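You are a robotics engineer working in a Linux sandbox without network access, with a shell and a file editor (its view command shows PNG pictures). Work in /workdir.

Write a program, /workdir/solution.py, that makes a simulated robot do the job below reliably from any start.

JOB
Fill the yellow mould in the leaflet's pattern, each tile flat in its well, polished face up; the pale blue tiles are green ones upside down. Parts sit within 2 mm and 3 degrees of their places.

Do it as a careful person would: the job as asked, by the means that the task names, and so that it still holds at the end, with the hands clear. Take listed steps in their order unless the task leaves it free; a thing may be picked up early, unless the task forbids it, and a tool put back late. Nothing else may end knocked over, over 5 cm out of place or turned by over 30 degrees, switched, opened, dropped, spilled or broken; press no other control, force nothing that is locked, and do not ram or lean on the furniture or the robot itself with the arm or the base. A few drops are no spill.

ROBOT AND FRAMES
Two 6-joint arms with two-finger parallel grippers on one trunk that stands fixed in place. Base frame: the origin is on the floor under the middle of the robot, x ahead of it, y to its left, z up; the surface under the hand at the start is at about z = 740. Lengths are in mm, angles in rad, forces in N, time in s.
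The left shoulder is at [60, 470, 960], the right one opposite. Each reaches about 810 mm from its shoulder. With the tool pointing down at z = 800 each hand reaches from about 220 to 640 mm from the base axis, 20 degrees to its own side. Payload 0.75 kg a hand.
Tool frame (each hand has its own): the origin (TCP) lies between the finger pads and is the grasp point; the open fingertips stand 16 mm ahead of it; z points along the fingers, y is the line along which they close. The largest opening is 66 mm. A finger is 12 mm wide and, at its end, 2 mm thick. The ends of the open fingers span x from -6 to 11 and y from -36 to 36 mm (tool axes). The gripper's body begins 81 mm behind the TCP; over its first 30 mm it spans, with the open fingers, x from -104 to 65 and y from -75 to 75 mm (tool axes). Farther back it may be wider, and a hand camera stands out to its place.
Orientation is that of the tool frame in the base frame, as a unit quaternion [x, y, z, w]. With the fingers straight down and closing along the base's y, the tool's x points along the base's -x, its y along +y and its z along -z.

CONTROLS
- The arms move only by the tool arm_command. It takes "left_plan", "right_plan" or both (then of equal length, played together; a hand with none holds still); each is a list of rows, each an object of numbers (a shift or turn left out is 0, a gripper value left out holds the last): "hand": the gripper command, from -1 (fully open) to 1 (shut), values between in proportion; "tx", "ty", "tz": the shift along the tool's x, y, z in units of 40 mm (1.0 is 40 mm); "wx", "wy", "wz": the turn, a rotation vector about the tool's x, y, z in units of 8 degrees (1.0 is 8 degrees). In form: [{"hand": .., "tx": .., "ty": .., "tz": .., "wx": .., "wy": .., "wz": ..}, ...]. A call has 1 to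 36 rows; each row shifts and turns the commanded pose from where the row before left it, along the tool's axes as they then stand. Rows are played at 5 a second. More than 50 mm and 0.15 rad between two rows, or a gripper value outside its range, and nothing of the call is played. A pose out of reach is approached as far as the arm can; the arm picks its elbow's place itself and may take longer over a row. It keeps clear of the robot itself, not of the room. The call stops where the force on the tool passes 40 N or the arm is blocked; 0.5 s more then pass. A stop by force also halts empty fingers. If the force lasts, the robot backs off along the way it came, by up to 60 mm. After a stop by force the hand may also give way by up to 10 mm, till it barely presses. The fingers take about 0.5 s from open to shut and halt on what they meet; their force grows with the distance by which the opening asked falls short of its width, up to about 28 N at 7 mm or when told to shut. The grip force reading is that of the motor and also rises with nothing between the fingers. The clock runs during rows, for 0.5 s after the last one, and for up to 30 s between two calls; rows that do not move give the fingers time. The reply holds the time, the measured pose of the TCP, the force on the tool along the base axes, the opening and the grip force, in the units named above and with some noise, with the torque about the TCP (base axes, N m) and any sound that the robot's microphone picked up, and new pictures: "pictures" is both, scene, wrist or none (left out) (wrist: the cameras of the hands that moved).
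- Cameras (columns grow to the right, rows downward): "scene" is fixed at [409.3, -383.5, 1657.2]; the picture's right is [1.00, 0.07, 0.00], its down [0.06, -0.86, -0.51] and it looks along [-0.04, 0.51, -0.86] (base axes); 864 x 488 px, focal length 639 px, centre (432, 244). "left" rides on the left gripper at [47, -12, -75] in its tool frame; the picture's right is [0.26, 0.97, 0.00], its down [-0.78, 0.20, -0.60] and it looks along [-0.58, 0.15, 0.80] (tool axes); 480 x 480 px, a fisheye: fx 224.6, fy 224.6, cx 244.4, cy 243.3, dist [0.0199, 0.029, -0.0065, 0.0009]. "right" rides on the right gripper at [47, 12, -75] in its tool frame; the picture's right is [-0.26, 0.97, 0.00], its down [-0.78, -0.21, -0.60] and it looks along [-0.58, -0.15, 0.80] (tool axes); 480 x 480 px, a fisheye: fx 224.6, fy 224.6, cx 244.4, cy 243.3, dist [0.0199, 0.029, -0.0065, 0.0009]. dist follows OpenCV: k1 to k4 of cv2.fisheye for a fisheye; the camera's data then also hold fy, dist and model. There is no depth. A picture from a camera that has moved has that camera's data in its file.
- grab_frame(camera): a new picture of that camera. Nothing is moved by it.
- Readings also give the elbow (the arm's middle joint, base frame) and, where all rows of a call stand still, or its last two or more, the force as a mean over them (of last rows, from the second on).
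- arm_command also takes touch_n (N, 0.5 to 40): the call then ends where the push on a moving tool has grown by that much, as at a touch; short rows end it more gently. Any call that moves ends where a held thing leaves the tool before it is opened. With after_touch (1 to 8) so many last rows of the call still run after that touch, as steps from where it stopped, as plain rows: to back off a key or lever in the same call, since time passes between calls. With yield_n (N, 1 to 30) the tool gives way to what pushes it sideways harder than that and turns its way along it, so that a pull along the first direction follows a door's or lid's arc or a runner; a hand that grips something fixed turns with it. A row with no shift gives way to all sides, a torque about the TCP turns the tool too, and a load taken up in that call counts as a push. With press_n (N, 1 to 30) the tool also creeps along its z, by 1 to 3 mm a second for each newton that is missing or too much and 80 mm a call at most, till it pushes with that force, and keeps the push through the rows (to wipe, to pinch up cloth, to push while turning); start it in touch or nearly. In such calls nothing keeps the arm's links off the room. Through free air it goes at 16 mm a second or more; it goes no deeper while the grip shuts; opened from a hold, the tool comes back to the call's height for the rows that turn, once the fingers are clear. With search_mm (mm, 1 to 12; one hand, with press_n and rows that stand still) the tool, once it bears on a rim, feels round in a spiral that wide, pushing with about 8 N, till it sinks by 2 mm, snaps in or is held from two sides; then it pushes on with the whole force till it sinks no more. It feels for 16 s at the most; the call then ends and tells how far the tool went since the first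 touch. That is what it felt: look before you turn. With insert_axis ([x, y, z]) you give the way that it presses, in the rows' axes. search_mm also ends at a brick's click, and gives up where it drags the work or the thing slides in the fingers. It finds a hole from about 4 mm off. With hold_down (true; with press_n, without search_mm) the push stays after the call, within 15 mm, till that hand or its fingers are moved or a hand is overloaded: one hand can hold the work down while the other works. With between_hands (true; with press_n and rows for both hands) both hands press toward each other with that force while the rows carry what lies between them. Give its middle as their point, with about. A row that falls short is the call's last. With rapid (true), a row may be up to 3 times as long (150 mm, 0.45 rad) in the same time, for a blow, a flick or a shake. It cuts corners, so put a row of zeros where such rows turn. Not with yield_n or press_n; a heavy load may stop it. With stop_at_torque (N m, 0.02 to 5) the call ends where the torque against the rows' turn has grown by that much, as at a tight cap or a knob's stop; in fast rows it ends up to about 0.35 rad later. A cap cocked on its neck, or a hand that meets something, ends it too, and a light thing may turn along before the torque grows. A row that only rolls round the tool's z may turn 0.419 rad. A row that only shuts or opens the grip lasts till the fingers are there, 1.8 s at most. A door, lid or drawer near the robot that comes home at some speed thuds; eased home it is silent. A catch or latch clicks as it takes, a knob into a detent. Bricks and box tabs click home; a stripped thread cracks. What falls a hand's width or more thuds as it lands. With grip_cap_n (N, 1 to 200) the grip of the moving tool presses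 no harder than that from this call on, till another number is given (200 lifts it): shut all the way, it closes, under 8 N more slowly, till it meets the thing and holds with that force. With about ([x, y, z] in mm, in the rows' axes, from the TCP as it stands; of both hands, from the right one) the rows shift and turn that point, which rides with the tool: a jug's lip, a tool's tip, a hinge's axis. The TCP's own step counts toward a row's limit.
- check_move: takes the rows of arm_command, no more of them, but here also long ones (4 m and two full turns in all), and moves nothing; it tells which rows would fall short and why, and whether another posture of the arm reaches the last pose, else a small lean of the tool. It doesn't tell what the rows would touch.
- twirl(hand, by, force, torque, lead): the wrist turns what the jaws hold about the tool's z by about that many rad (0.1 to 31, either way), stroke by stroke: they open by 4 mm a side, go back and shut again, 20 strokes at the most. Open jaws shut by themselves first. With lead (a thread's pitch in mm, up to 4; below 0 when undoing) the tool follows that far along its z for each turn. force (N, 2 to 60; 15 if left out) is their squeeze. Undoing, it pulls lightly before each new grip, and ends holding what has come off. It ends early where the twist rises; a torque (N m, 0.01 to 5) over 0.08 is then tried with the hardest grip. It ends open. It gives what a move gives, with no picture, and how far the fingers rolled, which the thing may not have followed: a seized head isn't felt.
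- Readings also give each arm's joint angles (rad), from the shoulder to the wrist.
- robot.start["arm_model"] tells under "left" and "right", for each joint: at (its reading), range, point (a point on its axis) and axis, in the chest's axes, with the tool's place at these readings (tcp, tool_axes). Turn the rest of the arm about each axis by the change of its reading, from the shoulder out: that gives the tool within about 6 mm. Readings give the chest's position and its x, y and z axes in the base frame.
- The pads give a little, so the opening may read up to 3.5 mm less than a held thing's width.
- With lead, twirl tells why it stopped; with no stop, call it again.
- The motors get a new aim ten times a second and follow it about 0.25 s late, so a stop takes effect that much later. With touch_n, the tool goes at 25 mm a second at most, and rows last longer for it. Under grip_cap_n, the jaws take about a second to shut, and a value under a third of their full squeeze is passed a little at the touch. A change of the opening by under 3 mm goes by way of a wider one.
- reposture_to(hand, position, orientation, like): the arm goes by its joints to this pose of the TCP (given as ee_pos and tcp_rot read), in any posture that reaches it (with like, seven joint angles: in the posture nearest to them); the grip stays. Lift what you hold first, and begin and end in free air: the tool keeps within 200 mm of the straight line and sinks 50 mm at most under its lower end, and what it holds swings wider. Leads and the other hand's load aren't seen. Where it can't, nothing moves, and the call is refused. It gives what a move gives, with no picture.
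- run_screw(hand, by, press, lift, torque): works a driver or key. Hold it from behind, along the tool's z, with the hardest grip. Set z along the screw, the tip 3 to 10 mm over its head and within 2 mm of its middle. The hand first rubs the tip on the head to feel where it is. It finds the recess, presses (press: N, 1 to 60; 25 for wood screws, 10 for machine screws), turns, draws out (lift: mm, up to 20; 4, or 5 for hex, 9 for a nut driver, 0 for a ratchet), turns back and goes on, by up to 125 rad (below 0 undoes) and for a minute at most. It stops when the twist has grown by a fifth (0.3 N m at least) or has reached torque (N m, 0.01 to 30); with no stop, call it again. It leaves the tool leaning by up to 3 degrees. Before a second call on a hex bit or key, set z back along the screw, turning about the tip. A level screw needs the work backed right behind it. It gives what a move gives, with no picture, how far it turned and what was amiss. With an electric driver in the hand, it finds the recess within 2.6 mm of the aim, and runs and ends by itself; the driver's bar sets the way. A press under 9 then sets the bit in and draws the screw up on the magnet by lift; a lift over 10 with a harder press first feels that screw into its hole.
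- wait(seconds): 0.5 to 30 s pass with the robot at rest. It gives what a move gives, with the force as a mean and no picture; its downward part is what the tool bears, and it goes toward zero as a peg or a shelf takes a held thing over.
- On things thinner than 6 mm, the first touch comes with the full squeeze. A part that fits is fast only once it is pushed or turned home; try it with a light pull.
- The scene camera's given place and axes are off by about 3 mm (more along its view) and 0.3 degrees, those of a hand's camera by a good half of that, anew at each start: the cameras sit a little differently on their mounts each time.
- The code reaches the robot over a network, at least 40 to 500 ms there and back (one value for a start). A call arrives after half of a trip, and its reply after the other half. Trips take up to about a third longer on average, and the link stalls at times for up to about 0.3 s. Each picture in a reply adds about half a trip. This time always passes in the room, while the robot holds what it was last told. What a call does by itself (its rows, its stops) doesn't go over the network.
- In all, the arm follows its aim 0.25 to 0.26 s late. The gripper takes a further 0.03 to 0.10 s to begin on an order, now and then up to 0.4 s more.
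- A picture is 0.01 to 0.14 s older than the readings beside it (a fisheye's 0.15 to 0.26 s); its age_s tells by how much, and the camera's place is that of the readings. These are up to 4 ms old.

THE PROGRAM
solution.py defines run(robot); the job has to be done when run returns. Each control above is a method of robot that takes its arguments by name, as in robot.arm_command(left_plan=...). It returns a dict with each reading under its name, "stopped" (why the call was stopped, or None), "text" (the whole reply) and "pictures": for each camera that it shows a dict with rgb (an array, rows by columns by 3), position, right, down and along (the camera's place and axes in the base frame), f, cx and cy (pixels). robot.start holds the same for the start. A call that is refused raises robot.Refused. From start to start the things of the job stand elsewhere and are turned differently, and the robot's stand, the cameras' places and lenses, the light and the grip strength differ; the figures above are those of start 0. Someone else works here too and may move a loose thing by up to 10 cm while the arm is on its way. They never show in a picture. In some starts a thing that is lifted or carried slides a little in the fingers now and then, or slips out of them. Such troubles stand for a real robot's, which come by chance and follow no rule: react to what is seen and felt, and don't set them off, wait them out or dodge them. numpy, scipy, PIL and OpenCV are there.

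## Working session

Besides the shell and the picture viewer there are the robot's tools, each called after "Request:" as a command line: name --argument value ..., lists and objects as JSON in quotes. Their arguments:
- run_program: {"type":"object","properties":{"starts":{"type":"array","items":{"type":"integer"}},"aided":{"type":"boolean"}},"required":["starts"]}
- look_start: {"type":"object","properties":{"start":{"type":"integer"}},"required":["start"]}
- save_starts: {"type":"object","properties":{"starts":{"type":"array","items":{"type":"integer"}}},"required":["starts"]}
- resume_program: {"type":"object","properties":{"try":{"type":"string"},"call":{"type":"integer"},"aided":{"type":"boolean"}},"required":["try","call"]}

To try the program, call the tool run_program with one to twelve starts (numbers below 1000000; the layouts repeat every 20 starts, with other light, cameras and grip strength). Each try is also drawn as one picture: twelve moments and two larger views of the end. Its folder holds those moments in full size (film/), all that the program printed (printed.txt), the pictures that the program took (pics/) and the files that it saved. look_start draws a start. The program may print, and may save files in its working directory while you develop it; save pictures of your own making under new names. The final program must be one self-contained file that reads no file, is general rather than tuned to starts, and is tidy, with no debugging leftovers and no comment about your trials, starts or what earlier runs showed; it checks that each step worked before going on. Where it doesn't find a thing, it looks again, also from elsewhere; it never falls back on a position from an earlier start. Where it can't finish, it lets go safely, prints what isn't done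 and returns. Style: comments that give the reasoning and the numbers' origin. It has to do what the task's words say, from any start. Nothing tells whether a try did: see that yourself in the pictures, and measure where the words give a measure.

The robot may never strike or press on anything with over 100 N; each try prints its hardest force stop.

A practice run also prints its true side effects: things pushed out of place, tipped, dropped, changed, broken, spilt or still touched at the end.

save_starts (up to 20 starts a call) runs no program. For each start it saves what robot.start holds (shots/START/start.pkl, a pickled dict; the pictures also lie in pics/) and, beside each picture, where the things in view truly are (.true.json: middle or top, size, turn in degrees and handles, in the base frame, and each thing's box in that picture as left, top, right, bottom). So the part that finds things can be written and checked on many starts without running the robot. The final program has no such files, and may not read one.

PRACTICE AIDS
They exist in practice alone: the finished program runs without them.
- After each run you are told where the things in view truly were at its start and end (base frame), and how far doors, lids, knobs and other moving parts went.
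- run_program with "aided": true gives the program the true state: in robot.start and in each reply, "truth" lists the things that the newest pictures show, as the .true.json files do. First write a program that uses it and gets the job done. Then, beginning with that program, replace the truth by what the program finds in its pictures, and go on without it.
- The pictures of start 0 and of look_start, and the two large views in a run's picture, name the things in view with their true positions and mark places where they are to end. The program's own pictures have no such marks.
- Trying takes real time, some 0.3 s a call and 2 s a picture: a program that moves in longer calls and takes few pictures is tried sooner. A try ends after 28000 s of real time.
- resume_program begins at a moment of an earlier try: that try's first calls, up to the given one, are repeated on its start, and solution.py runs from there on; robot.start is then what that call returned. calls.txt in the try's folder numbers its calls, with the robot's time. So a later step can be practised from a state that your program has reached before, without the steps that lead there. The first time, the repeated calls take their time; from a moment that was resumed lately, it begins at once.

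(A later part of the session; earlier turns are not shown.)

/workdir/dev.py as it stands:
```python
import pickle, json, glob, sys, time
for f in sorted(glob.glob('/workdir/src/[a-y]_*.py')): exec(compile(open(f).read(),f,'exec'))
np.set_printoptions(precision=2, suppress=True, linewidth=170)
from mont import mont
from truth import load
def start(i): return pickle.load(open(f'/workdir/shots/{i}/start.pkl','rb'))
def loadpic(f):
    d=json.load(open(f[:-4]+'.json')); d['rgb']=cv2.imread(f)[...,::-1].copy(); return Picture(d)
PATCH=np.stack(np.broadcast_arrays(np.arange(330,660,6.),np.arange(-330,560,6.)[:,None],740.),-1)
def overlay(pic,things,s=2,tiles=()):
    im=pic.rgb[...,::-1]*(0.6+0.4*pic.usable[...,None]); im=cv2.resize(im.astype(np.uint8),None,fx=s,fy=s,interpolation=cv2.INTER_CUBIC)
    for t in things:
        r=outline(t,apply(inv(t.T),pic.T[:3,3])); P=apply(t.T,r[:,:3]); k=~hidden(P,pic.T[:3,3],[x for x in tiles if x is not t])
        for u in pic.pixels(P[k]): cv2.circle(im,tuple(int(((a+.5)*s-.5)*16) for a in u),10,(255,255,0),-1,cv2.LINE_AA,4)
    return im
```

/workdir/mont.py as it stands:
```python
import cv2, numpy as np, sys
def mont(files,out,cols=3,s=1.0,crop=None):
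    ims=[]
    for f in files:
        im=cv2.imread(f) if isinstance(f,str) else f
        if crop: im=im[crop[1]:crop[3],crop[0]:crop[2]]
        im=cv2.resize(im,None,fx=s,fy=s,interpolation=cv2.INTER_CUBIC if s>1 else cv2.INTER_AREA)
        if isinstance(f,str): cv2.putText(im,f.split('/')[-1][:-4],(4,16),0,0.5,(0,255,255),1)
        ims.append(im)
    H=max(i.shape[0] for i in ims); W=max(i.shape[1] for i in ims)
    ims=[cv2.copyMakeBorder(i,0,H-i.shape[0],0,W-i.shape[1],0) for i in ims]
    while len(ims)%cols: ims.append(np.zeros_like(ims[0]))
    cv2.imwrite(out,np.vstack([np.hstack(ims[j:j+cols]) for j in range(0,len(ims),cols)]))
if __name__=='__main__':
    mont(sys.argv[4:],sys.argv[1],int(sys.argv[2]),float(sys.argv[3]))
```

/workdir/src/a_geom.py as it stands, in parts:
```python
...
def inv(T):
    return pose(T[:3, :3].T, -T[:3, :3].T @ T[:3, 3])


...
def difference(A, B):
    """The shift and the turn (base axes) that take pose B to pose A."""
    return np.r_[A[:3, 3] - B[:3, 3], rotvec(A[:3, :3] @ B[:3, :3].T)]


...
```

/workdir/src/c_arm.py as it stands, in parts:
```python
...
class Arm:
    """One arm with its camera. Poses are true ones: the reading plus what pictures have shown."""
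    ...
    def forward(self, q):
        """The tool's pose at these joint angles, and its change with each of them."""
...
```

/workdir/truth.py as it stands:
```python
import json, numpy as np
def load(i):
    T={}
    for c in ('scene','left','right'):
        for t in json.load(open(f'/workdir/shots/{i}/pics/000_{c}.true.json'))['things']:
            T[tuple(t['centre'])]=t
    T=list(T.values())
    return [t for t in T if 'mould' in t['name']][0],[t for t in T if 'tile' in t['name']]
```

Request:
run_program --starts '[0,4,7,19]' --aided true

```text
start 0: the program ran to its end; ended at 131 s after 149 calls; force stops 0; side effects: none; picture: runs/006_start0/film.png
truly, at the start (base frame, mm): sample mould middle [412.0, 215.0, 744.0], turned 7.0 degrees; red mosaic tile middle [588.0, 491.0, 760.0], turned -76.0 degrees; green mosaic tile middle [355.0, 435.0, 760.0], turned -75.0 degrees; green mosaic tile middle [493.0, -27.0, 760.0], turned -99.0 degrees; cream mosaic tile middle [491.0, 558.0, 760.0], turned -79.0 degrees; green mosaic tile middle [335.0, 522.0, 760.0], turned -82.0 degrees; red mosaic tile middle [572.0, -41.0, 760.0], turned -94.0 degrees; cream mosaic tile middle [413.0, 539.0, 760.0], turned -76.0 degrees; green mosaic tile middle [510.0, 472.0, 760.0], turned -75.0 degrees; green mosaic tile middle [322.0, -93.0, 760.0], turned -97.0 degrees; cream mosaic tile middle [414.0, -16.0, 760.0], turned -96.0 degrees; red mosaic tile middle [433.0, 454.0, 760.0], turned -74.0 degrees; green mosaic tile middle [401.0, -103.0, 760.0], turned -100.0 degrees; cream mosaic tile middle [569.0, 576.0, 760.0], turned -78.0 degrees; green mosaic tile middle [334.0, -6.0, 760.0], turned -96.0 degrees; green mosaic tile middle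 [481.0, -114.0, 760.0], turned -97.0 degrees
truly, at the end (base frame, mm): sample mould middle [357.0, 252.0, 744.0], turned -4.0 degrees; red mosaic tile middle [588.0, 491.0, 760.0], turned -76.0 degrees; green mosaic tile middle [283.0, 284.0, 747.0], turned 175.0 degrees; green mosaic tile middle [493.0, -27.0, 760.0], turned -99.0 degrees; cream mosaic tile middle [491.0, 558.0, 760.0], turned -79.0 degrees; green mosaic tile middle [288.0, 340.0, 750.0], turned -95.0 degrees; red mosaic tile middle [572.0, -41.0, 760.0], turned -94.0 degrees; cream mosaic tile middle [337.0, 331.0, 747.0], turned -94.0 degrees; green mosaic tile middle [510.0, 472.0, 760.0], turned -75.0 degrees; green mosaic tile middle [322.0, -93.0, 760.0], turned -97.0 degrees; cream mosaic tile middle [414.0, -16.0, 760.0], turned -96.0 degrees; red mosaic tile middle [334.0, 279.0, 747.0], turned -94.0 degrees; green mosaic tile middle [401.0, -103.0, 760.0], turned -100.0 degrees; cream mosaic tile middle [569.0, 576.0, 760.0], turned -78.0 degrees; green mosaic tile middle [334.0, -6.0, 760.0], turned -96.0 degrees; green mosaic tile middle [481.0, -114.0, 760.0], turned -97.0 degrees
1.6 -0.3 -0.3] [-0.1  0.5  0.4]
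  at surprise [ 0.   0.7 -3.8] [-0.1 -0.2  0.1] off [-1.   1.7 -0.1] [-0.3  0.7  0. ] [1.  1.  1.  0.9]
  at [-1.6  0.5 -4.1] [-0.2  0.2  0.5]
  shut 47.0 27.7 [-2.2  1.1 -3.9] [-0.2  0.1  0.8]
  lifted 47.0
  over surprise [-3.6  6.8  2.8] [ 1.2  0.3 -0.4] off [-6.7 15.8  1. ] [ 1.4  0.8 -0.5] [1.  0.7 1.  1. ]
     in hand [ 0.3 -0.   0.4] [ 0.2 -0.1  0.8] [1.  1.  1.  0.9]
  settle 8 False 5.9 [-0.5  0.6 -1.6] [0.3 0.  0.3]
  dz8 surprise [-0.  -0.5 -2.1] [-0.2  0.  -0.1] off [-6.6 15.8 -1.1] [ 1.2  0.8 -0.6] [1.  0.6 1.  1. ]
     in hand [ 0.  -0.1 -0.1] [0.6 0.4 0.3] [0.8 1.  0.8 0.9]
  tile-well [-0.5  0.   4.4] [-0.6  0.4 -0.1]
  settle 2 True 3.6 [-0.  -0.   0.4] [ 0.1 -0.   0. ]
  dz2 surprise [ 0.1 -0.4  0.1] [-0.2 -0.2  0.1] off [-6.5 15.3 -1. ] [ 1.   0.5 -0.5] [1.  0.6 1.  1. ]
     in hand [-0.1 -0.   0.3] [-0.1 -0.8 -0.1] [0.9 1.  0.8 0.9]
  tile-well [ 0.2 -0.5  2.2] [ 0.1 -1.   0.2]
  in surprise [ 0.2 -0.2 -0.1] [0.1 0.1 0.1] off [-6.4 15.1 -0.9] [ 1.1  0.6 -0.4] [1.  0.6 1.  1. ]
     in hand [ 1.2 -0.3 -1.2] [ 0.2 -1.1  0.1] [1.  1.  0.7 1. ]
  tile-well [-0.8  0.1 -0.3] [ 0.2 -1.3  0.1] [-10.2, 4.6, 7.0]
  opened 53.0
  done surprise [-0.5 -2.2 -2.4] [-0.1 -0.1 -0.2] off [-6.6 12.1 -3.1] [ 1.   0.5 -0.6] [1.  0.7 1.  1. ]
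  final [ 0.8 -0.6 -5.1] [0.  0.4 0.4] [1.  1.  0.8 1. ]
  push0 surprise [-3.9  3.   0.9] [ 0.8 -0.2 -0.3] off [-8.6 15.7 -0.9] [ 1.4  0.6 -0.5] [1.  nan 1.  0.9]
  floor surprise [-0.2 -0.9 -0.5] [ 0.  -0.1 -0. ] off [-8.6 14.8 -1.6] [ 1.4  0.5 -0.5] [ 1. nan  1.  1.]
  tip z [345.8 126.6 747.8] [-2.0, 2.8, -3.1]
  floor surprise [0.1 0.  0.1] [-0.1  0.  -0. ] off [-8.6 14.9 -1.5] [ 1.3  0.5 -0.6] [1.  nan 1.  0.9]
  tip z [346.4 125.7 748.2] [-0.4, 1.2, -1.3]
  floor surprise [-0.2  0.2 -0. ] [-0.1  0.1  0. ] off [-8.7 15.2 -1.6] [ 1.2  0.6 -0.5] [1.  nan 1.  0.9]
  tip z [346.9 124.9 748.5] [-2.1, 3.7, 0.9]
  floor surprise [ 0.2 -0.2  0.3] [ 0.   0.1 -0.1] off [-8.5 15.  -1.4] [ 1.3  0.7 -0.6] [1.  nan 1.  0.9]
  tip z [347.5 124.  748.6] [-2.8, 4.2, 1.9]
  floor surprise [-0.2 -0.1  0.1] [-0. -0.  0.] off [-8.6 14.9 -1.3] [ 1.2  0.7 -0.6] [ 1. nan  1.  1.]
  tip z [348.  123.2 748.7] [-4.8, 7.3, 4.5]
  push 10 [343.8 132.2 759.3] [8.6, -10.2, 1.0]
  push 30 [331.2 147.7 758.9] [8.4, -8.8, 1.7]
  push 50 [316.  159.4 758.7] [8.1, -7.7, 1.3]
  push 70 [299.4 171.7 758.5] [8.0, -7.5, 1.9]
  push 90 [284.7 182.2 758.5] [8.6, -6.2, 1.6]
  push 110 [268.4 193.3 758.7] [6.9, -7.4, 1.1]

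start 4: the program ran to its end; ended at 134 s after 140 calls; force stops 0; side effects: none; picture: runs/006_start4/film.png
truly, at the start (base frame, mm): sample mould middle [428.0, 104.0, 744.0], turned 86.0 degrees; red mosaic tile middle [540.0, 331.0, 760.0], turned -99.0 degrees; green mosaic tile middle [303.0, 369.0, 760.0], turned -98.0 degrees; green mosaic tile middle [412.0, -112.0, 760.0], turned -87.0 degrees; cream mosaic tile middle [476.0, 430.0, 760.0], turned -102.0 degrees; green mosaic tile middle [318.0, 456.0, 760.0], turned -104.0 degrees; red mosaic tile middle [492.0, -109.0, 760.0], turned -82.0 degrees; cream mosaic tile middle [397.0, 442.0, 760.0], turned -98.0 degrees; green mosaic tile middle [461.0, 343.0, 760.0], turned -98.0 degrees; green mosaic tile middle [258.0, -212.0, 760.0], turned -85.0 degrees; cream mosaic tile middle [332.0, -117.0, 760.0], turned -84.0 degrees; red mosaic tile middle [382.0, 356.0, 760.0], turned -96.0 degrees; green mosaic tile middle [338.0, -205.0, 760.0], turned -88.0 degrees; cream mosaic tile middle [555.0, 417.0, 760.0], turned -100.0 degrees; green mosaic tile middle [252.0, -125.0, 760.0], turned -84.0 degrees; green mosaic tile middle [418.0, -200.0, 760.0], turned -85.0 degrees
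truly, at the end (base frame, mm): sample mould middle [367.0, 154.0, 744.0], turned 95.0 degrees; red mosaic tile middle [540.0, 331.0, 760.0], turned -99.0 degrees; green mosaic tile middle [285.0, 222.0, 747.0], turned -85.0 degrees; green mosaic tile middle [412.0, -112.0, 760.0], turned -87.0 degrees; cream mosaic tile middle [476.0, 430.0, 760.0], turned -102.0 degrees; green mosaic tile middle [290.0, 170.0, 749.0], turned -85.0 degrees; red mosaic tile middle [492.0, -109.0, 760.0], turned -82.0 degrees; cream mosaic tile middle [297.0, 121.0, 749.0], turned -174.0 degrees; green mosaic tile middle [461.0, 343.0, 760.0], turned -98.0 degrees; green mosaic tile middle [258.0, -212.0, 760.0], turned -85.0 degrees; cream mosaic tile middle [332.0, -117.0, 760.0], turned -84.0 degrees; red mosaic tile middle [335.0, 227.0, 747.0], turned -85.0 degrees; green mosaic tile middle [338.0, -205.0, 760.0], turned -88.0 degrees; cream mosaic tile middle [555.0, 417.0, 760.0], turned -100.0 degrees; green mosaic tile middle [252.0, -125.0, 760.0], turned -84.0 degrees; green mosaic tile middle [418.0, -200.0, 760.0], turned -85.0 degrees
0.5 -0.1  0.3] [-0.3  0.1  0.1]
  at surprise [-0.2 -0.1 -1.4] [ 0.1  0.1 -0.1] off [ 1.1  3.1 -0.2] [-4.3 -0.7  4.9] [1. 1. 1. 1.]
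  at [-0.7 -0.3 -1.1] [-0.2  0.2 -0. ]
  shut 47.1 32.9 [1.2 1.  0.2] [ 0.1 -0.3  0.2]
  lifted 47.1
  over surprise [-7.3  0.2  1. ] [-2.2 -0.3  0.2] off [-4.1 -1.3  3.1] [-3.9  3.6  4.1] [nan  1.  1.  1.]
     in hand [ 0.4 -0.5 -2.1] [ 1.  -3.8  1.3] [0.9 1.  0.8 0.5]
  settle 8 True 6.3 [ 0.6 -0.4  0.6] [-0.3 -0.2  0.6]
  dz8 surprise [-0.7  0.3 -1.8] [ 0.1  0.3 -0. ] off [-4.9 -0.6  1. ] [-3.8  4.   4.1] [nan  1.  1.  1.]
     in hand [-0.   0.1  0.1] [0.1 2.3 0. ] [0.9 1.  0.9 0. ]
  tile-well [-0.1 -0.1  6.6] [2.1 0.2 0.6]
  settle 2 False 5.9 [ 3.   0.4 -0.5] [-0.1 -0.4  0.3]
  dz2 surprise [-0.5  0.5  0.7] [-0.2 -0.3 -0.7] off [-4.8 -0.1  2. ] [-4.   3.7  3.5] [nan  1.  1.  1.]
     in hand [-0.2  0.3  0.3] [-1.6 -0.  -1.3] [1.  1.  0.7 1. ]
  tile-well [3.  0.6 1.9] [-0.5 -2.3  1. ]
  in surprise [ 0.3  1.2 -0.6] [ 0.1 -0.2  0.2] off [-4.6  0.7  1.7] [-3.9  3.5  3.6] [nan  1.  1.  1.]
     in hand [-1.9 -0.   0.9] [-0.3  1.4  0.1] [1. 1. 1. 1.]
  tile-well [ 3.9  0.2 -0.6] [ 1.5 -1.   0.8] [-9.0, 11.0, 7.9]
  opened 53.1
  done surprise [ 0.1 -0.1 -1.7] [-0.1  0.3 -0.1] off [-4.9  0.5  0. ] [-4.1  3.8  3.4] [nan  1.  1.  1.]
  final [-0.6 -0.8 -4.3] [-0.3 -3.3  0.5] [0.7 1.  0.  1. ]
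  push0 surprise [ 0.3 -1.  -0.8] [ 0.2  0.3 -0.1] off [-3.3 -0.   1.9] [-5.   2.9  2.8] [ 1. nan  1. nan]
  floor surprise [ 0.2  0.2 -0.5] [0.1 0.  0.1] off [-2.7  0.3  1.3] [-4.8  2.9  3.1] [ 1. nan  1. nan]
  tip z [455.1 127.1 747.3] [11.6, -10.7, -5.0]
  floor surprise [ 0.1 -0.   0.1] [-0.  -0.1  0. ] off [-2.5  0.3  1.4] [-4.9  2.8  3.1] [ 1. nan  1. nan]
  tip z [455.6 126.5 747.3] [10.3, -9.9, -4.2]
  floor surprise [ 0. -0. -0.] [-0. -0. -0.] off [-2.5  0.3  1.4] [-4.9  2.7  3.1] [ 1. nan  1. nan]
  tip z [455.9 126.2 747. ] [8.9, -8.6, -2.8]
  floor surprise [-0.  0. -0.] [-0.   0.1 -0. ] off [-2.5  0.3  1.4] [-4.9  2.8  3.1] [ 1. nan  1. nan]
  tip z [456.  126.1 746.9] [5.0, -5.1, -1.1]
  floor surprise [-0.1  0.1  0.1] [-0.  -0.1  0.1] off [-2.6  0.4  1.4] [-5.   2.7  3.2] [ 1. nan  1. nan]
  tip z [456.3 125.8 746.4] [3.3, -2.6, 0.2]
  push 10 [453.7 130.8 759. ] [11.6, -11.2, -2.1]
  push 30 [439.3 142.9 758.6] [11.3, -9.8, -1.9]
  push 50 [424.2 154.8 758.6] [10.5, -8.4, -2.0]
  push 70 [408.1 165.9 758.2] [9.4, -8.1, -2.1]
  push 90 [391.  179.1 757.8] [9.7, -7.2, -2.7]
  push 110 [375.2 191.5 757.9] [8.9, -8.2, -2.9]

start 7: the program ran to its end; ended at 176 s after 143 calls; force stops 0; side effects: none; picture: runs/006_start7/film.png
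truly, at the start (base frame, mm): sample mould middle [418.0, 126.0, 744.0], turned 178.0 degrees; red mosaic tile middle [616.0, 327.0, 760.0], turned -87.0 degrees; green mosaic tile middle [376.0, 314.0, 760.0], turned -85.0 degrees; green mosaic tile middle [507.0, -128.0, 760.0], turned -102.0 degrees; cream mosaic tile middle [532.0, 410.0, 760.0], turned -90.0 degrees; green mosaic tile middle [372.0, 403.0, 760.0], turned -92.0 degrees; red mosaic tile middle [585.0, -145.0, 760.0], turned -97.0 degrees; cream mosaic tile middle [452.0, 405.0, 760.0], turned -86.0 degrees; green mosaic tile middle [536.0, 323.0, 760.0], turned -86.0 degrees; green mosaic tile middle [333.0, -185.0, 760.0], turned -100.0 degrees; cream mosaic tile middle [429.0, -113.0, 760.0], turned -99.0 degrees; red mosaic tile middle [456.0, 319.0, 760.0], turned -84.0 degrees; green mosaic tile middle [412.0, -199.0, 760.0], turned -103.0 degrees; cream mosaic tile middle [612.0, 414.0, 760.0], turned -88.0 degrees; green mosaic tile middle [350.0, -99.0, 760.0], turned -99.0 degrees; green mosaic tile middle [491.0, -214.0, 760.0], turned -100.0 degrees
truly, at the end (base frame, mm): sample mould middle [366.0, 153.0, 744.0], turned 161.0 degrees; red mosaic tile middle [615.0, 328.0, 760.0], turned -88.0 degrees; green mosaic tile middle [302.0, 201.0, 749.0], turned 161.0 degrees; green mosaic tile middle [507.0, -128.0, 760.0], turned -102.0 degrees; cream mosaic tile middle [534.0, 413.0, 760.0], turned -91.0 degrees; green mosaic tile middle [320.0, 251.0, 749.0], turned -109.0 degrees; red mosaic tile middle [585.0, -145.0, 760.0], turned -97.0 degrees; cream mosaic tile middle [367.0, 235.0, 747.0], turned -109.0 degrees; green mosaic tile middle [535.0, 326.0, 760.0], turned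 -87.0 degrees; green mosaic tile middle [333.0, -185.0, 760.0], turned -100.0 degrees; cream mosaic tile middle [429.0, -113.0, 760.0], turned -99.0 degrees; red mosaic tile middle [350.0, 185.0, 747.0], turned -109.0 degrees; green mosaic tile middle [412.0, -199.0, 760.0], turned -103.0 degrees; cream mosaic tile middle [614.0, 415.0, 760.0], turned -89.0 degrees; green mosaic tile middle [350.0, -99.0, 760.0], turned -99.0 degrees; green mosaic tile middle [491.0, -214.0, 760.0], turned -100.0 degrees
]
  settle True 6.2 [-0.3 -0.8  0.1] [-0.  -0.1 -0.2]
  at surprise [-0.1  0.2  0.5] [ 0.   0.1 -0. ] off [2.8 2.2 0.3] [-1.2  1.2  7.4] [1.  1.  1.  0.8]
  at [-0.4 -0.6  0.6] [ 0.  -0.  -0.2]
  shut 46.6 23.8 [-0.9 -0.3 -0.9] [ 0.2  0.2 -0.6]
  lifted 46.6
  over surprise [-0.3 -1.1  0.2] [-0.2 -0.1 -0. ] off [1.7 1.2 1. ] [-1.1  1.5  6.7] [1.  0.9 1.  1. ]
     in hand [ 0.1 -0.1  0. ] [ 0.1  0.5 -0.2] [1.  1.  1.  0.8]
  settle 8 False 8.4 [-0.8 -1.5  2. ] [-0.5  0.1  0.3]
  dz8 surprise [-0.3  0.1  0.5] [0.2 0.1 0. ] off [1.6 1.4 1.5] [-0.9  1.6  6.8] [1. 1. 1. 1.]
     in hand [-0.   0.   0.1] [-0.2 -0.4 -0.1] [1.  1.  0.8 0.9]
  tile-well [-1.1 -1.4 10.4] [-0.2 -0.2  0.4]
  settle 2 False 7.7 [-0.2  0.7 -1.6] [-0.  -0.1  0.3]
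  dz2 surprise [-0.1  0.1 -0.5] [-0.1 -0.1  0. ] off [1.6 1.6 1. ] [-1.   1.5  6.8] [0.9 1.  1.  1. ]
     in hand [ 0.6 -0.4 -0.9] [-0.3  0.6 -0.6] [1.  1.  0.9 0.6]
  tile-well [-0.8  0.4  0.7] [0.2 0.4 0.9]
  in surprise [-0.2 -0.1  0.1] [-0.   0.  -0.1] off [1.5 1.4 1.1] [-1.   1.6  6.8] [1. 1. 1. 1.]
     in hand [-0.4 -0.3 -0.1] [-0.1  1.6 -0.1] [1.  1.  0.9 1. ]
  tile-well [-0.1 -0.2 -3.8] [ 0.2  1.9 -0. ] [-1.3, -1.0, 5.6]
  opened 52.9
  done surprise [-0.4 -4.6  0.4] [0.  0.  0.2] off [ 0.9 -3.2  1.5] [-1.   1.6  6.9] [1. 1. 1. 1.]
  final [ 0.  -0.8 -4.4] [-2.9  0.6  0.1] [1.  0.9 1.  1. ]
  push0 surprise [-0.3 -3.4  1.3] [-0.6  0.3 -0. ] off [ 1.  -3.9  2.7] [-0.8  1.9  6.7] [ 1.  1.  1. nan]
  floor surprise [-0.  -0.3 -0. ] [0.1 0.1 0.1] off [ 1.1 -4.2  2.7] [-0.7  2.1  6.8] [ 1.  1.  1. nan]
  tip z [339.5  49.7 750. ] [-2.1, 3.4, -1.9]
  floor surprise [ 0.2  0.1 -0. ] [-0.   0.  -0.1] off [ 1.3 -4.1  2.6] [-0.8  2.1  6.8] [1.  0.9 1.  nan]
  tip z [340.3  48.3 750.7] [-1.8, 3.6, -0.7]
  floor surprise [-0.2 -0.1 -0.2] [ 0.1 -0.2  0. ] off [ 1.2 -4.2  2.4] [-0.7  1.9  6.8] [ 1.  1.  1. nan]
  tip z [341.1  46.9 750.8] [-0.6, 2.3, 0.1]
  floor surprise [0.1 0.2 0.2] [-0.1  0.2 -0. ] off [ 1.3 -4.   2.6] [-0.9  2.2  6.8] [ 1.  1.  1. nan]
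  tip z [341.5  46.1 751. ] [-1.1, 3.4, 1.7]
  floor surprise [-0.2 -0.  -0.1] [-0.1 -0.1 -0. ] off [ 1.1 -4.   2.5] [-0.9  2.   6.8] [1.  0.9 1.  nan]
  tip z [342.   45.2 751. ] [-3.3, 4.2, 3.7]
  push 10 [333.7  55.7 758.6] [8.0, -11.3, 1.6]
  push 30 [320.8  69.1 758.6] [8.7, -10.8, 0.8]
  push 50 [305.4  82.1 758.5] [8.0, -8.8, 0.6]
  push 70 [288.3  93.3 758.3] [7.2, -9.8, 0.4]
  push 90 [271.3 105.7 758.2] [6.1, -9.9, 0.9]
  push 110 [261.4 113.9 758.1] [6.2, -9.2, 0.5]

start 19: the program ran to its end; ended at 130 s after 134 calls; force stops 0; side effects: none; picture: runs/006_start19/film.png
truly, at the start (base frame, mm): sample mould middle [431.0, 146.0, 744.0], turned -84.0 degrees; red mosaic tile middle [547.0, 377.0, 760.0], turned -84.0 degrees; green mosaic tile middle [308.0, 353.0, 760.0], turned -83.0 degrees; green mosaic tile middle [442.0, -47.0, 760.0], turned -89.0 degrees; cream mosaic tile middle [459.0, 456.0, 760.0], turned -87.0 degrees; green mosaic tile middle [300.0, 442.0, 760.0], turned -90.0 degrees; red mosaic tile middle [522.0, -46.0, 760.0], turned -84.0 degrees; cream mosaic tile middle [380.0, 448.0, 760.0], turned -84.0 degrees; green mosaic tile middle [467.0, 369.0, 760.0], turned -83.0 degrees; green mosaic tile middle [285.0, -142.0, 760.0], turned -87.0 degrees; cream mosaic tile middle [362.0, -49.0, 760.0], turned -86.0 degrees; red mosaic tile middle [387.0, 361.0, 760.0], turned -81.0 degrees; green mosaic tile middle [365.0, -138.0, 760.0], turned -90.0 degrees; cream mosaic tile middle [539.0, 464.0, 760.0], turned -86.0 degrees; green mosaic tile middle [282.0, -54.0, 760.0], turned -86.0 degrees; green mosaic tile middle [445.0, -135.0, 760.0], turned -87.0 degrees
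truly, at the end (base frame, mm): sample mould middle [360.0, 204.0, 744.0], turned -78.0 degrees; red mosaic tile middle [544.0, 385.0, 760.0], turned -85.0 degrees; green mosaic tile middle [324.0, 267.0, 752.0], turned -77.0 degrees; green mosaic tile middle [442.0, -47.0, 760.0], turned -89.0 degrees; cream mosaic tile middle [457.0, 465.0, 760.0], turned -88.0 degrees; green mosaic tile middle [270.0, 264.0, 747.0], turned -168.0 degrees; red mosaic tile middle [522.0, -46.0, 760.0], turned -84.0 degrees; cream mosaic tile middle [278.0, 213.0, 750.0], turned -169.0 degrees; green mosaic tile middle [464.0, 378.0, 760.0], turned -84.0 degrees; green mosaic tile middle [285.0, -142.0, 760.0], turned -87.0 degrees; cream mosaic tile middle [362.0, -49.0, 760.0], turned -86.0 degrees; red mosaic tile middle [386.0, 362.0, 760.0], turned -81.0 degrees; green mosaic tile middle [365.0, -138.0, 760.0], turned -90.0 degrees; cream mosaic tile middle [537.0, 472.0, 760.0], turned -86.0 degrees; green mosaic tile middle [282.0, -54.0, 760.0], turned -86.0 degrees; green mosaic tile middle [445.0, -135.0, 760.0], turned -87.0 degrees
.   2.4] [-3.7  0.7 -0.1] off [ 0.2 -1.6 -1.1] [-0.3 -2.1 -3.9] [1.  1.  1.  0.5]
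  at [-2.9  1.8  2. ] [-3.8  0.8  0.3]
  shut 0.0 22.5 [-1.5  2.9  3.2] [-3.9  0.7  0.6]
  lifted 0.0
  over surprise [ 0.8 -7.6  1.9] [-0.2  0.3  0.1] off [  1.1 -14.7   0.5] [-0.9 -0.9 -4.2] [nan  1.  1.  1.]
     in hand [0.  0.2 0. ] [-0.1 -0.1  0.9] [1.  nan 0.  0.3]
  settle 8 False 5.9 [ 0.8 -0.9  0.3] [-0.  -0.4 -0.2]
  dz8 surprise [ 1.1 -0.9 -0.4] [-0.1 -0.3 -0.1] off [  2.4 -16.    0.1] [-0.9 -1.2 -4.3] [nan  1.  1.  1.]
     in hand [-2.5  0.5 -1. ] [ 1.1 -0.  -1.1] [ 1. nan  1.  1.]
  tile-well [ 3.1 -4.3  8.8] [-0.2  0.4  0.8]
  settle 2 False 5.2 [ 0.9 -2.   1.5] [ 0.1 -0.5  0. ]
  dz2 surprise [ 0.9  1.9 -0. ] [-0.1 -0.1  0.3] off [  3.4 -14.5   0.1] [-1.  -1.2 -4. ] [nan  1.  1.  1.]
     in hand [ 0.1 -0.6 -0.5] [-0.1  0.1  0.5] [1.  nan 0.7 0.2]
  tile-well [ 1.5 -0.2  3.9] [ 0.1 -0.6 -0.1]
  in surprise [-1.  -1.3  2.7] [ 0.  -0.4 -0.4] off [  2.5 -15.7   2.8] [-1.  -1.6 -4.4] [nan  1.  1.  1.]
     in hand [-0.1 -0.2  1.1] [ 0.3 -1.1 -0.2] [1.  nan 0.9 0.2]
  tile-well [-1.  -1.9 -1.4] [-1.1 -0.3  0.1] [-9.1, 6.7, 3.0]
  opened 53.0
  done surprise [ 0.3 -0.4 -4.8] [ 0.1 -0.2 -0.1] off [  2.6 -15.6  -2.3] [-0.8 -1.8 -4.5] [0.7 0.5 0.9 1. ]
  final [ 0.1  2.  -0. ] [ 1.5  0.4 -0.5] [1.  1.  0.5 0.3]
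  push0 surprise [ 1.  -4.3  2.5] [-0.   0.4  0.1] off [  1.8 -13.3   2.1] [-0.3 -1.5 -4.2] [nan  1.  1. nan]
  floor surprise [-0.2  0.2 -2.3] [ 0.1 -0.2  0.2] off [  1.8 -13.4  -0.2] [-0.1 -1.8 -4.1] [nan  1.  1. nan]
  tip z [497.8 230.7 742.6] [-1.6, -0.1, 6.3]
  floor surprise [-0.1 -0.  -0. ] [-0.   0.1  0. ] off [  1.7 -13.4  -0.2] [-0.2 -1.7 -4.1] [nan  1.  1. nan]
  tip z [497.8 230.7 742.6] [-4.1, 2.2, 9.5]
  floor surprise [-0.4  0.1  0. ] [-0.2 -0.1 -0.1] off [  1.3 -13.3  -0.2] [-0.3 -1.8 -4.1] [nan  1.  1. nan]
  tip z [497.8 230.7 742.6] [-7.9, 3.2, 11.8]
  floor surprise [-0.2  0.4  0. ] [ 0.2 -0.1  0.1] off [  1.1 -12.9  -0.2] [-0.1 -1.9 -4.1] [nan  1.  1. nan]
  tip z [497.8 230.7 742.6] [-10.1, 5.4, 14.1]
  floor surprise [-0.2  0.1  0.1] [-0.1  0.1  0.1] off [  0.9 -12.8  -0.1] [-0.2 -1.8 -3.9] [nan  1.  1. nan]
  tip z [497.8 230.7 742.6] [-11.6, 6.9, 17.7]
  push 10 [500.4 231.5 759.3] [13.4, -5.7, 5.8]
  push 30 [484.6 242.5 758.9] [11.4, -7.6, 6.1]
  push 50 [470.2 254.8 758.7] [11.0, -7.3, 7.8]
  push 70 [454.6 268.5 758.4] [11.6, -6.8, 6.4]
  push 90 [438.8 281.5 758.5] [9.8, -6.1, 7.1]
  push 110 [422.6 291.5 758.6] [11.1, -7.6, 6.4]
```

```bash
cd /workdir && head -62 runs/006_start0/printed.txt | cut -c1-130; echo; head -42 runs/006_start19/printed.txt | cut -c1-130
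```

```text
  survey surprise [-1.1  2.   2.4] [1.2 0.6 0.6] off [-1.1  2.   2.4] [1.2 0.6 0.6] [1. 1. 1. 1.]
tile 0 green (0, 3)
  hover surprise [ 3.6 -6.4  0.5] [-0.4  0.6 -0.1] off [ 1.9 -5.7  2.1] [0.6 1.2 0.5] [1.  1.  1.  0.4]
  step [-3.4 -2.8 -0.6] [-0.3  0.3 -0.4]
  near surprise [-1.7  3.9  1.8] [-1.4 -0.   0.2] off [ 0.3 -1.7  3.9] [-0.8  1.1  0.7] [1.  1.  1.  0.8]
  settle False 4.8 [-1.  -2.  -2.4] [-0.4  0.2  0.3]
  at surprise [ 0.4  1.4 -2.4] [ 0.5 -0.1 -0.2] off [ 0.6 -0.   1.5] [-0.3  1.   0.6] [1.  1.  1.  0.9]
  at [-0.6 -0.6 -4.9] [0.1 0.1 0.1]
  shut 47.2 28.1 [-2.4 -0.9 -5.6] [ 0.1  0.5 -0.1]
  lifted 47.2
  over surprise [ 0.4  4.3 -0.9] [ 0.4 -0.   0.1] off [0.2 5.1 0.9] [1.2 0.8 0.7] [ 1.  1.  1. nan]
     in hand [ 0.1 -0.  -0.9] [0.5 0.5 0.2] [0.9 1.  1.  1. ]
  settle 8 True 3.7 [0.7 0.1 0.6] [ 0.2 -0.3 -0.2]
  dz8 surprise [ 0.2 -0.8 -1.4] [-0.2 -0.2 -0.1] off [ 0.5  4.5 -0.5] [1.1 0.6 0.6] [1.  1.  0.9 nan]
     in hand [-0.  0. -0.] [-0.1 -0.  -0. ] [0.9 1.  1.  1. ]
  tile-well [ 1.1 -0.6  7.2] [ 0.  -0.5 -0.3]
  settle 2 True 1.3 [ 0.   0.2 -0.1] [ 0.  -0.1  0.1]
  dz2 surprise [-0.2  0.3 -0.2] [-0.1  0.1  0. ] off [ 0.4  4.7 -0.7] [0.9 0.7 0.6] [1.  1.  0.9 nan]
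     in hand [-0.  0.  0.] [ 0.1 -0.   0. ] [0.9 1.  1.  1. ]
  tile-well [-0.1  0.5  1.7] [-0.2 -0.1  0.1]
  in surprise [-1.6  1.4  0.2] [-0.   0.3  0.1] off [-1.2  6.2 -0.4] [0.9 0.9 0.8] [ 1.  1.  1. nan]
     in hand [-0. -0. -0.] [0.1 0.  0. ] [0.9 1.  1.  1. ]
  tile-well [0.9 0.5 1.7] [-0.  -0.5  0.3] [-9.1, 8.2, 19.4]
  opened 53.6
  done surprise [ 0.1 -1.9 -0.5] [ 0.7  0.1 -0.7] off [-1.2  4.2 -0.9] [1.6 1.  0.1] [0.9 0.5 0.2 0.2]
  final [ 1.7 -0.  -4. ] [0.  0.5 0.1] [0.  0.  1.  0.8]
tile 1 green (0, 2)
  hover surprise [ 1.8 -1.2 -0.3] [-0.8 -0.2  0.4] off [ 1.5 -1.1  0.5] [-0.2  1.1  0.7] [1.  1.  1.  0.3]
  step [-0.2 -2.7 -1.7] [-0.3 -0.1 -0. ]
  near surprise [-0.   2.3  0.9] [-1.  -0.3 -0.1] off [1.4 1.7 1.4] [-1.1  0.7  0.6] [0.9 1.  0.6 0.8]
  settle True 3.4 [ 1.7 -0.6 -0.6] [ 0.  -0.4  0.1]
  at surprise [ 0.3 -0.5  0.4] [0.4 0.1 0. ] off [1.6 1.6 1.8] [-0.7  0.8  0.6] [1.  1.  0.9 0.9]
  at [ 2.  -1.1 -0.1] [ 0.4 -0.3  0.1]
  shut 46.8 28.0 [ 1.  -0.5 -0.8] [ 0.6 -0.1  0.2]
  lifted 46.8
  over surprise [-2.1 15.  -1.1] [ 0.7  0.7 -0.4] off [-5.2 14.  -0.4] [1.4 0.7 0. ] [1. 1. 1. 1.]
     in hand [-0.9 -0.  -1.1] [1.4 0.3 0. ] [0.9 1.  1.  0.9]
  settle 8 True 5.0 [0.3 0.3 0.7] [-0.1 -0.2 -0.1]
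  dz8 surprise [-0.2  0.5 -0.8] [-0.   0.1 -0. ] off [-5.1 14.5 -1.5] [1.4 0.8 0. ] [1. 1. 1. 1.]
     in hand [ 0. -0. -0.] [-0.  -0.1  0.1] [1. 1. 1. 1.]
  tile-well [0.1 0.8 7.9] [-0.2 -0.2 -0.2]
  settle 2 False 5.0 [-1.8 -0.1 -0.7] [-0.2  0.2 -0.2]
  dz2 surprise [ 0.2 -0.3  0.6] [-0.2 -0.2 -0. ] off [-4.9 14.1 -0.9] [ 1.2  0.6 -0. ] [1. 1. 1. 1.]
     in hand [-0.1  0.   0. ] [-0.   0.2  0. ] [0.9 1.  1.  1. ]
  tile-well [-1.6 -0.6  1.9] [-0.1  0.  -0.2]
  in surprise [-2.3 -0.3  1.4] [ 0.1  0.3 -0.2] off [-7.2 13.8  0.5] [ 1.3  0.9 -0.2] [1. 1. 1. 1.]
     in hand [0. 0. 0.] [-0.2  0.3 -0.2] [0.9 1.  1.  1. ]
  tile-well [-1.  -1.   0.2] [ 0.2 -0.1  0. ] [-7.1, 4.9, 7.5]
  opened 53.0
  done surprise [ 0.2  3.  -2.9] [-1.6 -0.  -0.5] off [-6.9 16.7 -2.5] [-0.2  0.9 -0.8] [0.7 1.  0.3 1. ]
  final [ 0.4 -0.3 -3.9] [-1.2  0.3  0.1] [0.9 1.  1.  1. ]
tile 2 cream (1, 3)
  hover surprise [ 0.3  4.1 -0.6] [-1.  -0.2 -0.4] off [-1.1  3.2  0.8] [-1.2  0.7  0. ] [1.  1.  1.  0.5]
  step [ 0.8 -2.1 -2. ] [-0.6  0.   0.2]
  near surprise [-0.3  1.   2.2] [0.6 0.2 0.3] off [-1.6  4.9  2.8] [-0.5  1.   0.4] [1. 1. 1. 1.]
  settle True 2.5 [ 0.6  0.4 -0.1] [-0.1  0.1  0.4]
  at surprise [-0.  -1.3 -2.3] [-0.9  0.  -0. ] off [-1.7  3.6  0.6] [-1.4  1.   0.4] [1. 1. 1. 1.]
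  at [ 0.6 -1.  -2.3] [-1.   0.1  0.4]
  shut 46.9 28.0 [ 2.2 -1.3 -2.1] [-0.9 -0.3  0.3]
  lifted 46.9
  over surprise [-3.   8.1  0.4] [ 0.4 -0.2 -0.8] off [-4.4 12.8  0.4] [ 1.   0.7 -0.6] [ 1.  1.  1. nan]
     in hand [-0.2 -0.1  0.1] [ 1.2 -0.7  0.3] [1.  1.  0.9 1. ]

  survey surprise [-0.9 -3.3  0. ] [-0.6 -1.  -4.3] off [-0.9 -3.3  0. ] [-0.6 -1.  -4.3] [1. 1. 1. 1.]
tile 0 green (0, 0)
  hover surprise [ 0.7 -1.6 -0.1] [ 0.8 -1.  -0.9] off [ 2.1 -3.  -0.1] [ 1.5 -1.9 -5. ] [1.  1.  1.  0.2]
  step [-0.9 -1.7 -0.6] [-0.1 -0.1 -1.4]
  near surprise [-1.1  2.9  1. ] [-1.4  0.1  0.4] off [ 1.  -0.2  0.8] [-0.1 -1.8 -4.7] [1.  1.  1.  0.7]
  settle True 1.0 [ 0.6 -2.3  0.6] [-0.1  0.2 -0.8]
  at surprise [-2.   1.5  0.2] [-0.4  0.2  0.3] off [-0.9  1.2  1. ] [-0.6 -1.5 -4.5] [1.  1.  1.  0.6]
  at [-1.4 -0.9  0.8] [-0.6  0.4 -0.6]
  shut 46.9 32.8 [-0.1 -1.5  0.7] [-0.6  0.2 -0.7]
  lifted 46.9
  over surprise [-0.  -1.6  2.1] [ 0.1 -0.4 -0.3] off [-0.8 -3.8  2.3] [-0.9 -1.2 -4.8] [1. 1. 1. 1.]
     in hand [ 1.6  0.1 -0.7] [0.5 0.8 0.2] [1. 1. 1. 1.]
  settle 8 True 2.8 [ 0.3 -0.  -0.6] [-0.3  0.1 -0.1]
  dz8 surprise [ 0.7 -0.4 -2.5] [ 0.1 -0.1  0. ] off [-0.2 -4.2 -0.2] [-0.9 -1.4 -4.7] [1. 1. 1. 1.]
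     in hand [-0.  -0.  -0.2] [-0.   0.3 -0.1] [1. 1. 1. 1.]
  tile-well [ 1.  -0.5  5. ] [ 0.1 -0.  -0. ]
  settle 2 True 1.2 [ 0.2 -0.   0.2] [-0.2 -0.1 -0. ]
  dz2 surprise [ 0.6 -0.4  1.1] [-0.1 -0.  -0. ] off [ 0.4 -4.6  0.9] [-1.  -1.4 -4.7] [1. 1. 1. 1.]
     in hand [ 0.  -0.  -0.1] [0.1 0.2 0. ] [0.9 1.  1.  1. ]
  tile-well [ 0.8 -0.5  3.4] [-0.1  0.  -0.1]
  in surprise [ 0.8 -0.1 -1. ] [-0.   0.1 -0.2] off [ 1.2 -4.7 -0. ] [-1.  -1.3 -5. ] [1. 1. 1. 1.]
     in hand [-0.2 -0.   0.2] [0.1 0.3 0.2] [1. 1. 1. 1.]
  tile-well [-0.3  0.9 -3.9] [0.6 0.6 0.2] [-0.2, 1.3, 5.1]
  opened 52.7
  done surprise [0.9 1.2 1.2] [-0.   0.8  0.1] off [ 2.  -3.3  1.2] [-1.1 -0.4 -4.9] [0.6 0.9 1.  1. ]
  final [0.8 3.  3.3] [-0.7  0.3 -0.1] [1. 1. 1. 1.]
tile 1 green (0, 1)
  hover surprise [ 0.3 -2.5  0.2] [-1.  -0.4 -0.5] off [ 0.5 -3.8  0.8] [-0.6 -1.9 -5.2] [1.  1.  1.  0.3]
  step [-1.6 -0.1  1.3] [-0.2  0.1 -0.2]
  near surprise [-0.1 -0.9  4.1] [ 1.   1.  -0.3] off [ 0.2 -4.4  5. ] [ 0.1 -0.7 -5.5] [0.7 0.  0.9 1. ]
  settle True 3.4 [-1.2  0.9  0. ] [ 0.   0.4 -0.2]
  at surprise [-0.3  0.4 -4.9] [-0.8 -1.1  1. ] off [-0.2 -3.9  0.3] [-0.6 -1.9 -4.4] [1. 1. 1. 1.]
  at [-1.5  1.3 -4.8] [-0.8 -0.7  0.8]
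  shut 47.3 32.6 [-1.   1.3 -3.4] [-0.9 -1.   0.7]
  lifted 47.3
  over surprise [1.5 0.8 2.1] [-0.1  0.1 -0.2] off [ 0.4 -4.3  2.8] [-0.6 -1.4 -4.8] [0.8 1.  1.  1. ]
     in hand [-0.3  0.1 -0.2] [-0.1  0.2  0.3] [0.9 1.  1.  1. ]
  settle 8 False 6.2 [ 0.7  3.6 -0.9] [0.4 0.1 0. ]
  dz8 surprise [ 0.4 -0.6 -3.1] [-0.1 -0.1 -0. ] off [ 0.8 -5.  -0.3] [-0.7 -1.5 -4.8] [nan  1.  1.  1.]
     in hand [ 0.  -0.1 -0.1] [ 0.3 -0.   0.1] [1.  1.  0.9 1. ]
  tile-well [1.  2.9 4.1] [ 0.  -0.1 -0.1]
  settle 2 True 5.1 [-0.   0.3  0.7] [ 0.1 -0.1 -0.5]
```

```bash
cd /workdir && cat > t15.py <<'EOF'
from dev import *
np.set_printoptions(precision=1, suppress=True, linewidth=170, formatter={'float':lambda x:f'{x:6.1f}'})
for s in (0,19,4,7):
    class R: start=start(s)
    a=Arm(R,'left'); L=pickle.load(open(f'runs/006_start{s}/log.pkl','rb'))
    for p,e in zip(L,L[1:]):
        if e['tag'] in('dz8','dz2'):
            d=[difference(x['cam']@inv(x['mount']),x['reading']) for x in(p,e)]
            J=a.forward(e['q'])[1]; dq=np.linalg.solve(J,d[1]-d[0])*1e3
            print(s,e['tag'],'ddelta',dq[:3],'dz',f'{(d[1]-d[0])[2]:5.1f}','lag0',(p['aim']-p['q'])[:3]*1e3,'lag1',(e['aim']-e['q'])[:3]*1e3,'move',(e['q']-p['q'])[:3]*1e3)
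EOF
python3 t15.py
```

```text
0 dz8 ddelta [  -0.9    3.4    1.5] dz  -1.3 lag0 [  -4.9   15.9    3.2] lag1 [  10.8   13.5    3.2] move [ -17.0   60.0    0.0]
0 dz2 ddelta [   2.0   -0.2    1.5] dz  -0.2 lag0 [  10.8   13.5    3.2] lag1 [   8.5   14.4    3.2] move [   5.0   15.0    0.0]
0 dz8 ddelta [   1.2    2.7    0.8] dz  -1.2 lag0 [  -1.8    8.6    3.9] lag1 [  -7.1  -17.0   14.5] move [ -30.0   47.0   -5.0]
0 dz2 ddelta [  -0.3   -2.4    1.6] dz   0.6 lag0 [  -7.1  -17.0   14.5] lag1 [  -5.5    8.9    4.9] move [  -5.0   16.0    2.0]
0 dz8 ddelta [   1.3    0.8    4.1] dz  -1.1 lag0 [   0.1    8.5   -2.4] lag1 [   8.2   12.7  -10.6] move [ -16.0   66.0  -44.0]
0 dz2 ddelta [  -1.1   -0.7   -0.9] dz   0.4 lag0 [   8.2   12.7  -10.6] lag1 [  11.0    9.3   -7.3] move [  -5.0   21.0   -8.0]
0 dz8 ddelta [   1.3    4.3    1.4] dz  -2.1 lag0 [  -0.6   13.0   -7.6] lag1 [  -2.8    7.7    2.5] move [  -3.0   63.0  -28.0]
0 dz2 ddelta [  -0.9   -1.5    2.8] dz   0.1 lag0 [  -2.8    7.7    2.5] lag1 [  -4.2  -13.1    4.1] move [  -7.0    5.0    0.0]
19 dz8 ddelta [  -1.3    6.9   -1.2] dz  -2.5 lag0 [   0.6   12.4   -0.7] lag1 [   7.3  -15.7   10.1] move [  11.0   49.0    8.0]
19 dz2 ddelta [   0.8   -2.1   -1.7] dz   1.1 lag0 [   7.3  -15.7   10.1] lag1 [   7.3   11.4    9.0] move [   0.0    3.0    9.0]
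19 dz8 ddelta [  -0.9    7.5   -0.3] dz  -3.1 lag0 [   2.2    9.2   -0.2] lag1 [   5.9    8.4  -11.1] move [   2.0   37.0    7.0]
19 dz2 ddelta [  -0.3    2.3   -1.7] dz  -0.6 lag0 [   5.9    8.4  -11.1] lag1 [  -1.7  -16.8  -10.3] move [  -9.0    5.0   -4.0]
19 dz8 ddelta [   0.6    3.2   -3.0] dz  -0.8 lag0 [  -3.2    3.8    4.0] lag1 [  -4.4    2.7   14.1] move [  30.0   28.0   19.0]
19 dz2 ddelta [   0.2   -1.8    4.7] dz  -0.3 lag0 [  -4.4    2.7   14.1] lag1 [  -2.7    5.8   12.1] move [  21.0  -16.0   45.0]
19 dz8 ddelta [  -1.4    3.2   -4.9] dz  -0.4 lag0 [   4.2    9.9    0.4] lag1 [  10.6  -18.9    8.0] move [   2.0   23.0   30.0]
19 dz2 ddelta [   4.3   -1.1    2.0] dz   0.0 lag0 [  10.6  -18.9    8.0] lag1 [  -0.6  -17.5   14.6] move [  -5.0   -4.0   29.0]
4 dz8 ddelta [   1.2    0.9    0.7] dz  -0.5 lag0 [   2.4    3.6    6.5] lag1 [   4.4  -13.4   -6.5] move [  -7.0   30.0   11.0]
4 dz2 ddelta [  -1.7    1.1   -4.0] dz   0.4 lag0 [   4.4  -13.4   -6.5] lag1 [   2.4  -15.2   -8.7] move [   2.0   14.0   -4.0]
4 dz8 ddelta [   0.7    3.5   -0.5] dz  -1.4 lag0 [   5.5    8.6   -1.2] lag1 [  -2.5  -16.2   -2.7] move [ -12.0   42.0   -7.0]
4 dz2 ddelta [  -0.2    0.7   -2.3] dz   0.2 lag0 [  -2.5  -16.2   -2.7] lag1 [  -5.6  -16.5   -3.1] move [   5.0   17.0  -12.0]
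4 dz8 ddelta [  -0.0    3.8   -3.5] dz  -0.8 lag0 [   0.9   11.4  -12.1] lag1 [  -3.8  -18.5    5.8] move [  -7.0   39.0   -5.0]
4 dz2 ddelta [   0.4    0.4   -0.8] dz  -0.0 lag0 [  -3.8  -18.5    5.8] lag1 [  -6.3    9.8    4.8] move [  -3.0    3.0    9.0]
4 dz8 ddelta [   1.2    4.2   -0.6] dz  -2.0 lag0 [   2.8    8.6   -2.7] lag1 [  -5.5  -25.9   13.4] move [ -21.0  104.0 -111.0]
4 dz2 ddelta [  -0.6   -6.6    9.5] dz   1.0 lag0 [  -5.5  -25.9   13.4] lag1 [   1.0    4.6   11.9] move [  12.0  -10.0   40.0]
7 dz8 ddelta [  -1.4   -3.7    3.8] dz   0.7 lag0 [  -0.5   12.0   -5.9] lag1 [   1.5  -18.0   -3.2] move [  -2.0   47.0  -16.0]
7 dz2 ddelta [   0.5    0.6   -0.6] dz  -0.1 lag0 [   1.5  -18.0   -3.2] lag1 [   6.2  -13.0   -9.7] move [   2.0   15.0    2.0]
7 dz8 ddelta [  -0.3    0.1   -0.9] dz   0.2 lag0 [  -5.9    8.9    4.3] lag1 [   8.8    7.1   12.2] move [ -13.0   39.0    0.0]
7 dz2 ddelta [  -0.4    0.2   -2.7] dz   0.5 lag0 [   8.8    7.1   12.2] lag1 [  -5.2    9.0   -7.6] move [   4.0   15.0    2.0]
7 dz8 ddelta [  -0.1    0.0   -0.7] dz   0.1 lag0 [  -4.7   16.6   -8.1] lag1 [  -5.9  -16.6   -8.8] move [  -2.0   47.0  -10.0]
7 dz2 ddelta [   0.3   -0.6   -1.1] dz   0.5 lag0 [  -5.9  -16.6   -8.8] lag1 [   4.2  -16.8    7.4] move [   5.0   13.0    7.0]
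7 dz8 ddelta [  -0.1    0.3   -2.7] dz   0.5 lag0 [  -4.8   15.6  -14.7] lag1 [  -5.2  -15.5  -12.4] move [  -2.0   35.0   -9.0]
7 dz2 ddelta [   0.3   -0.2    2.7] dz  -0.5 lag0 [  -5.2  -15.5  -12.4] lag1 [   5.1   12.7    1.8] move [   5.0   17.0    5.0]
```

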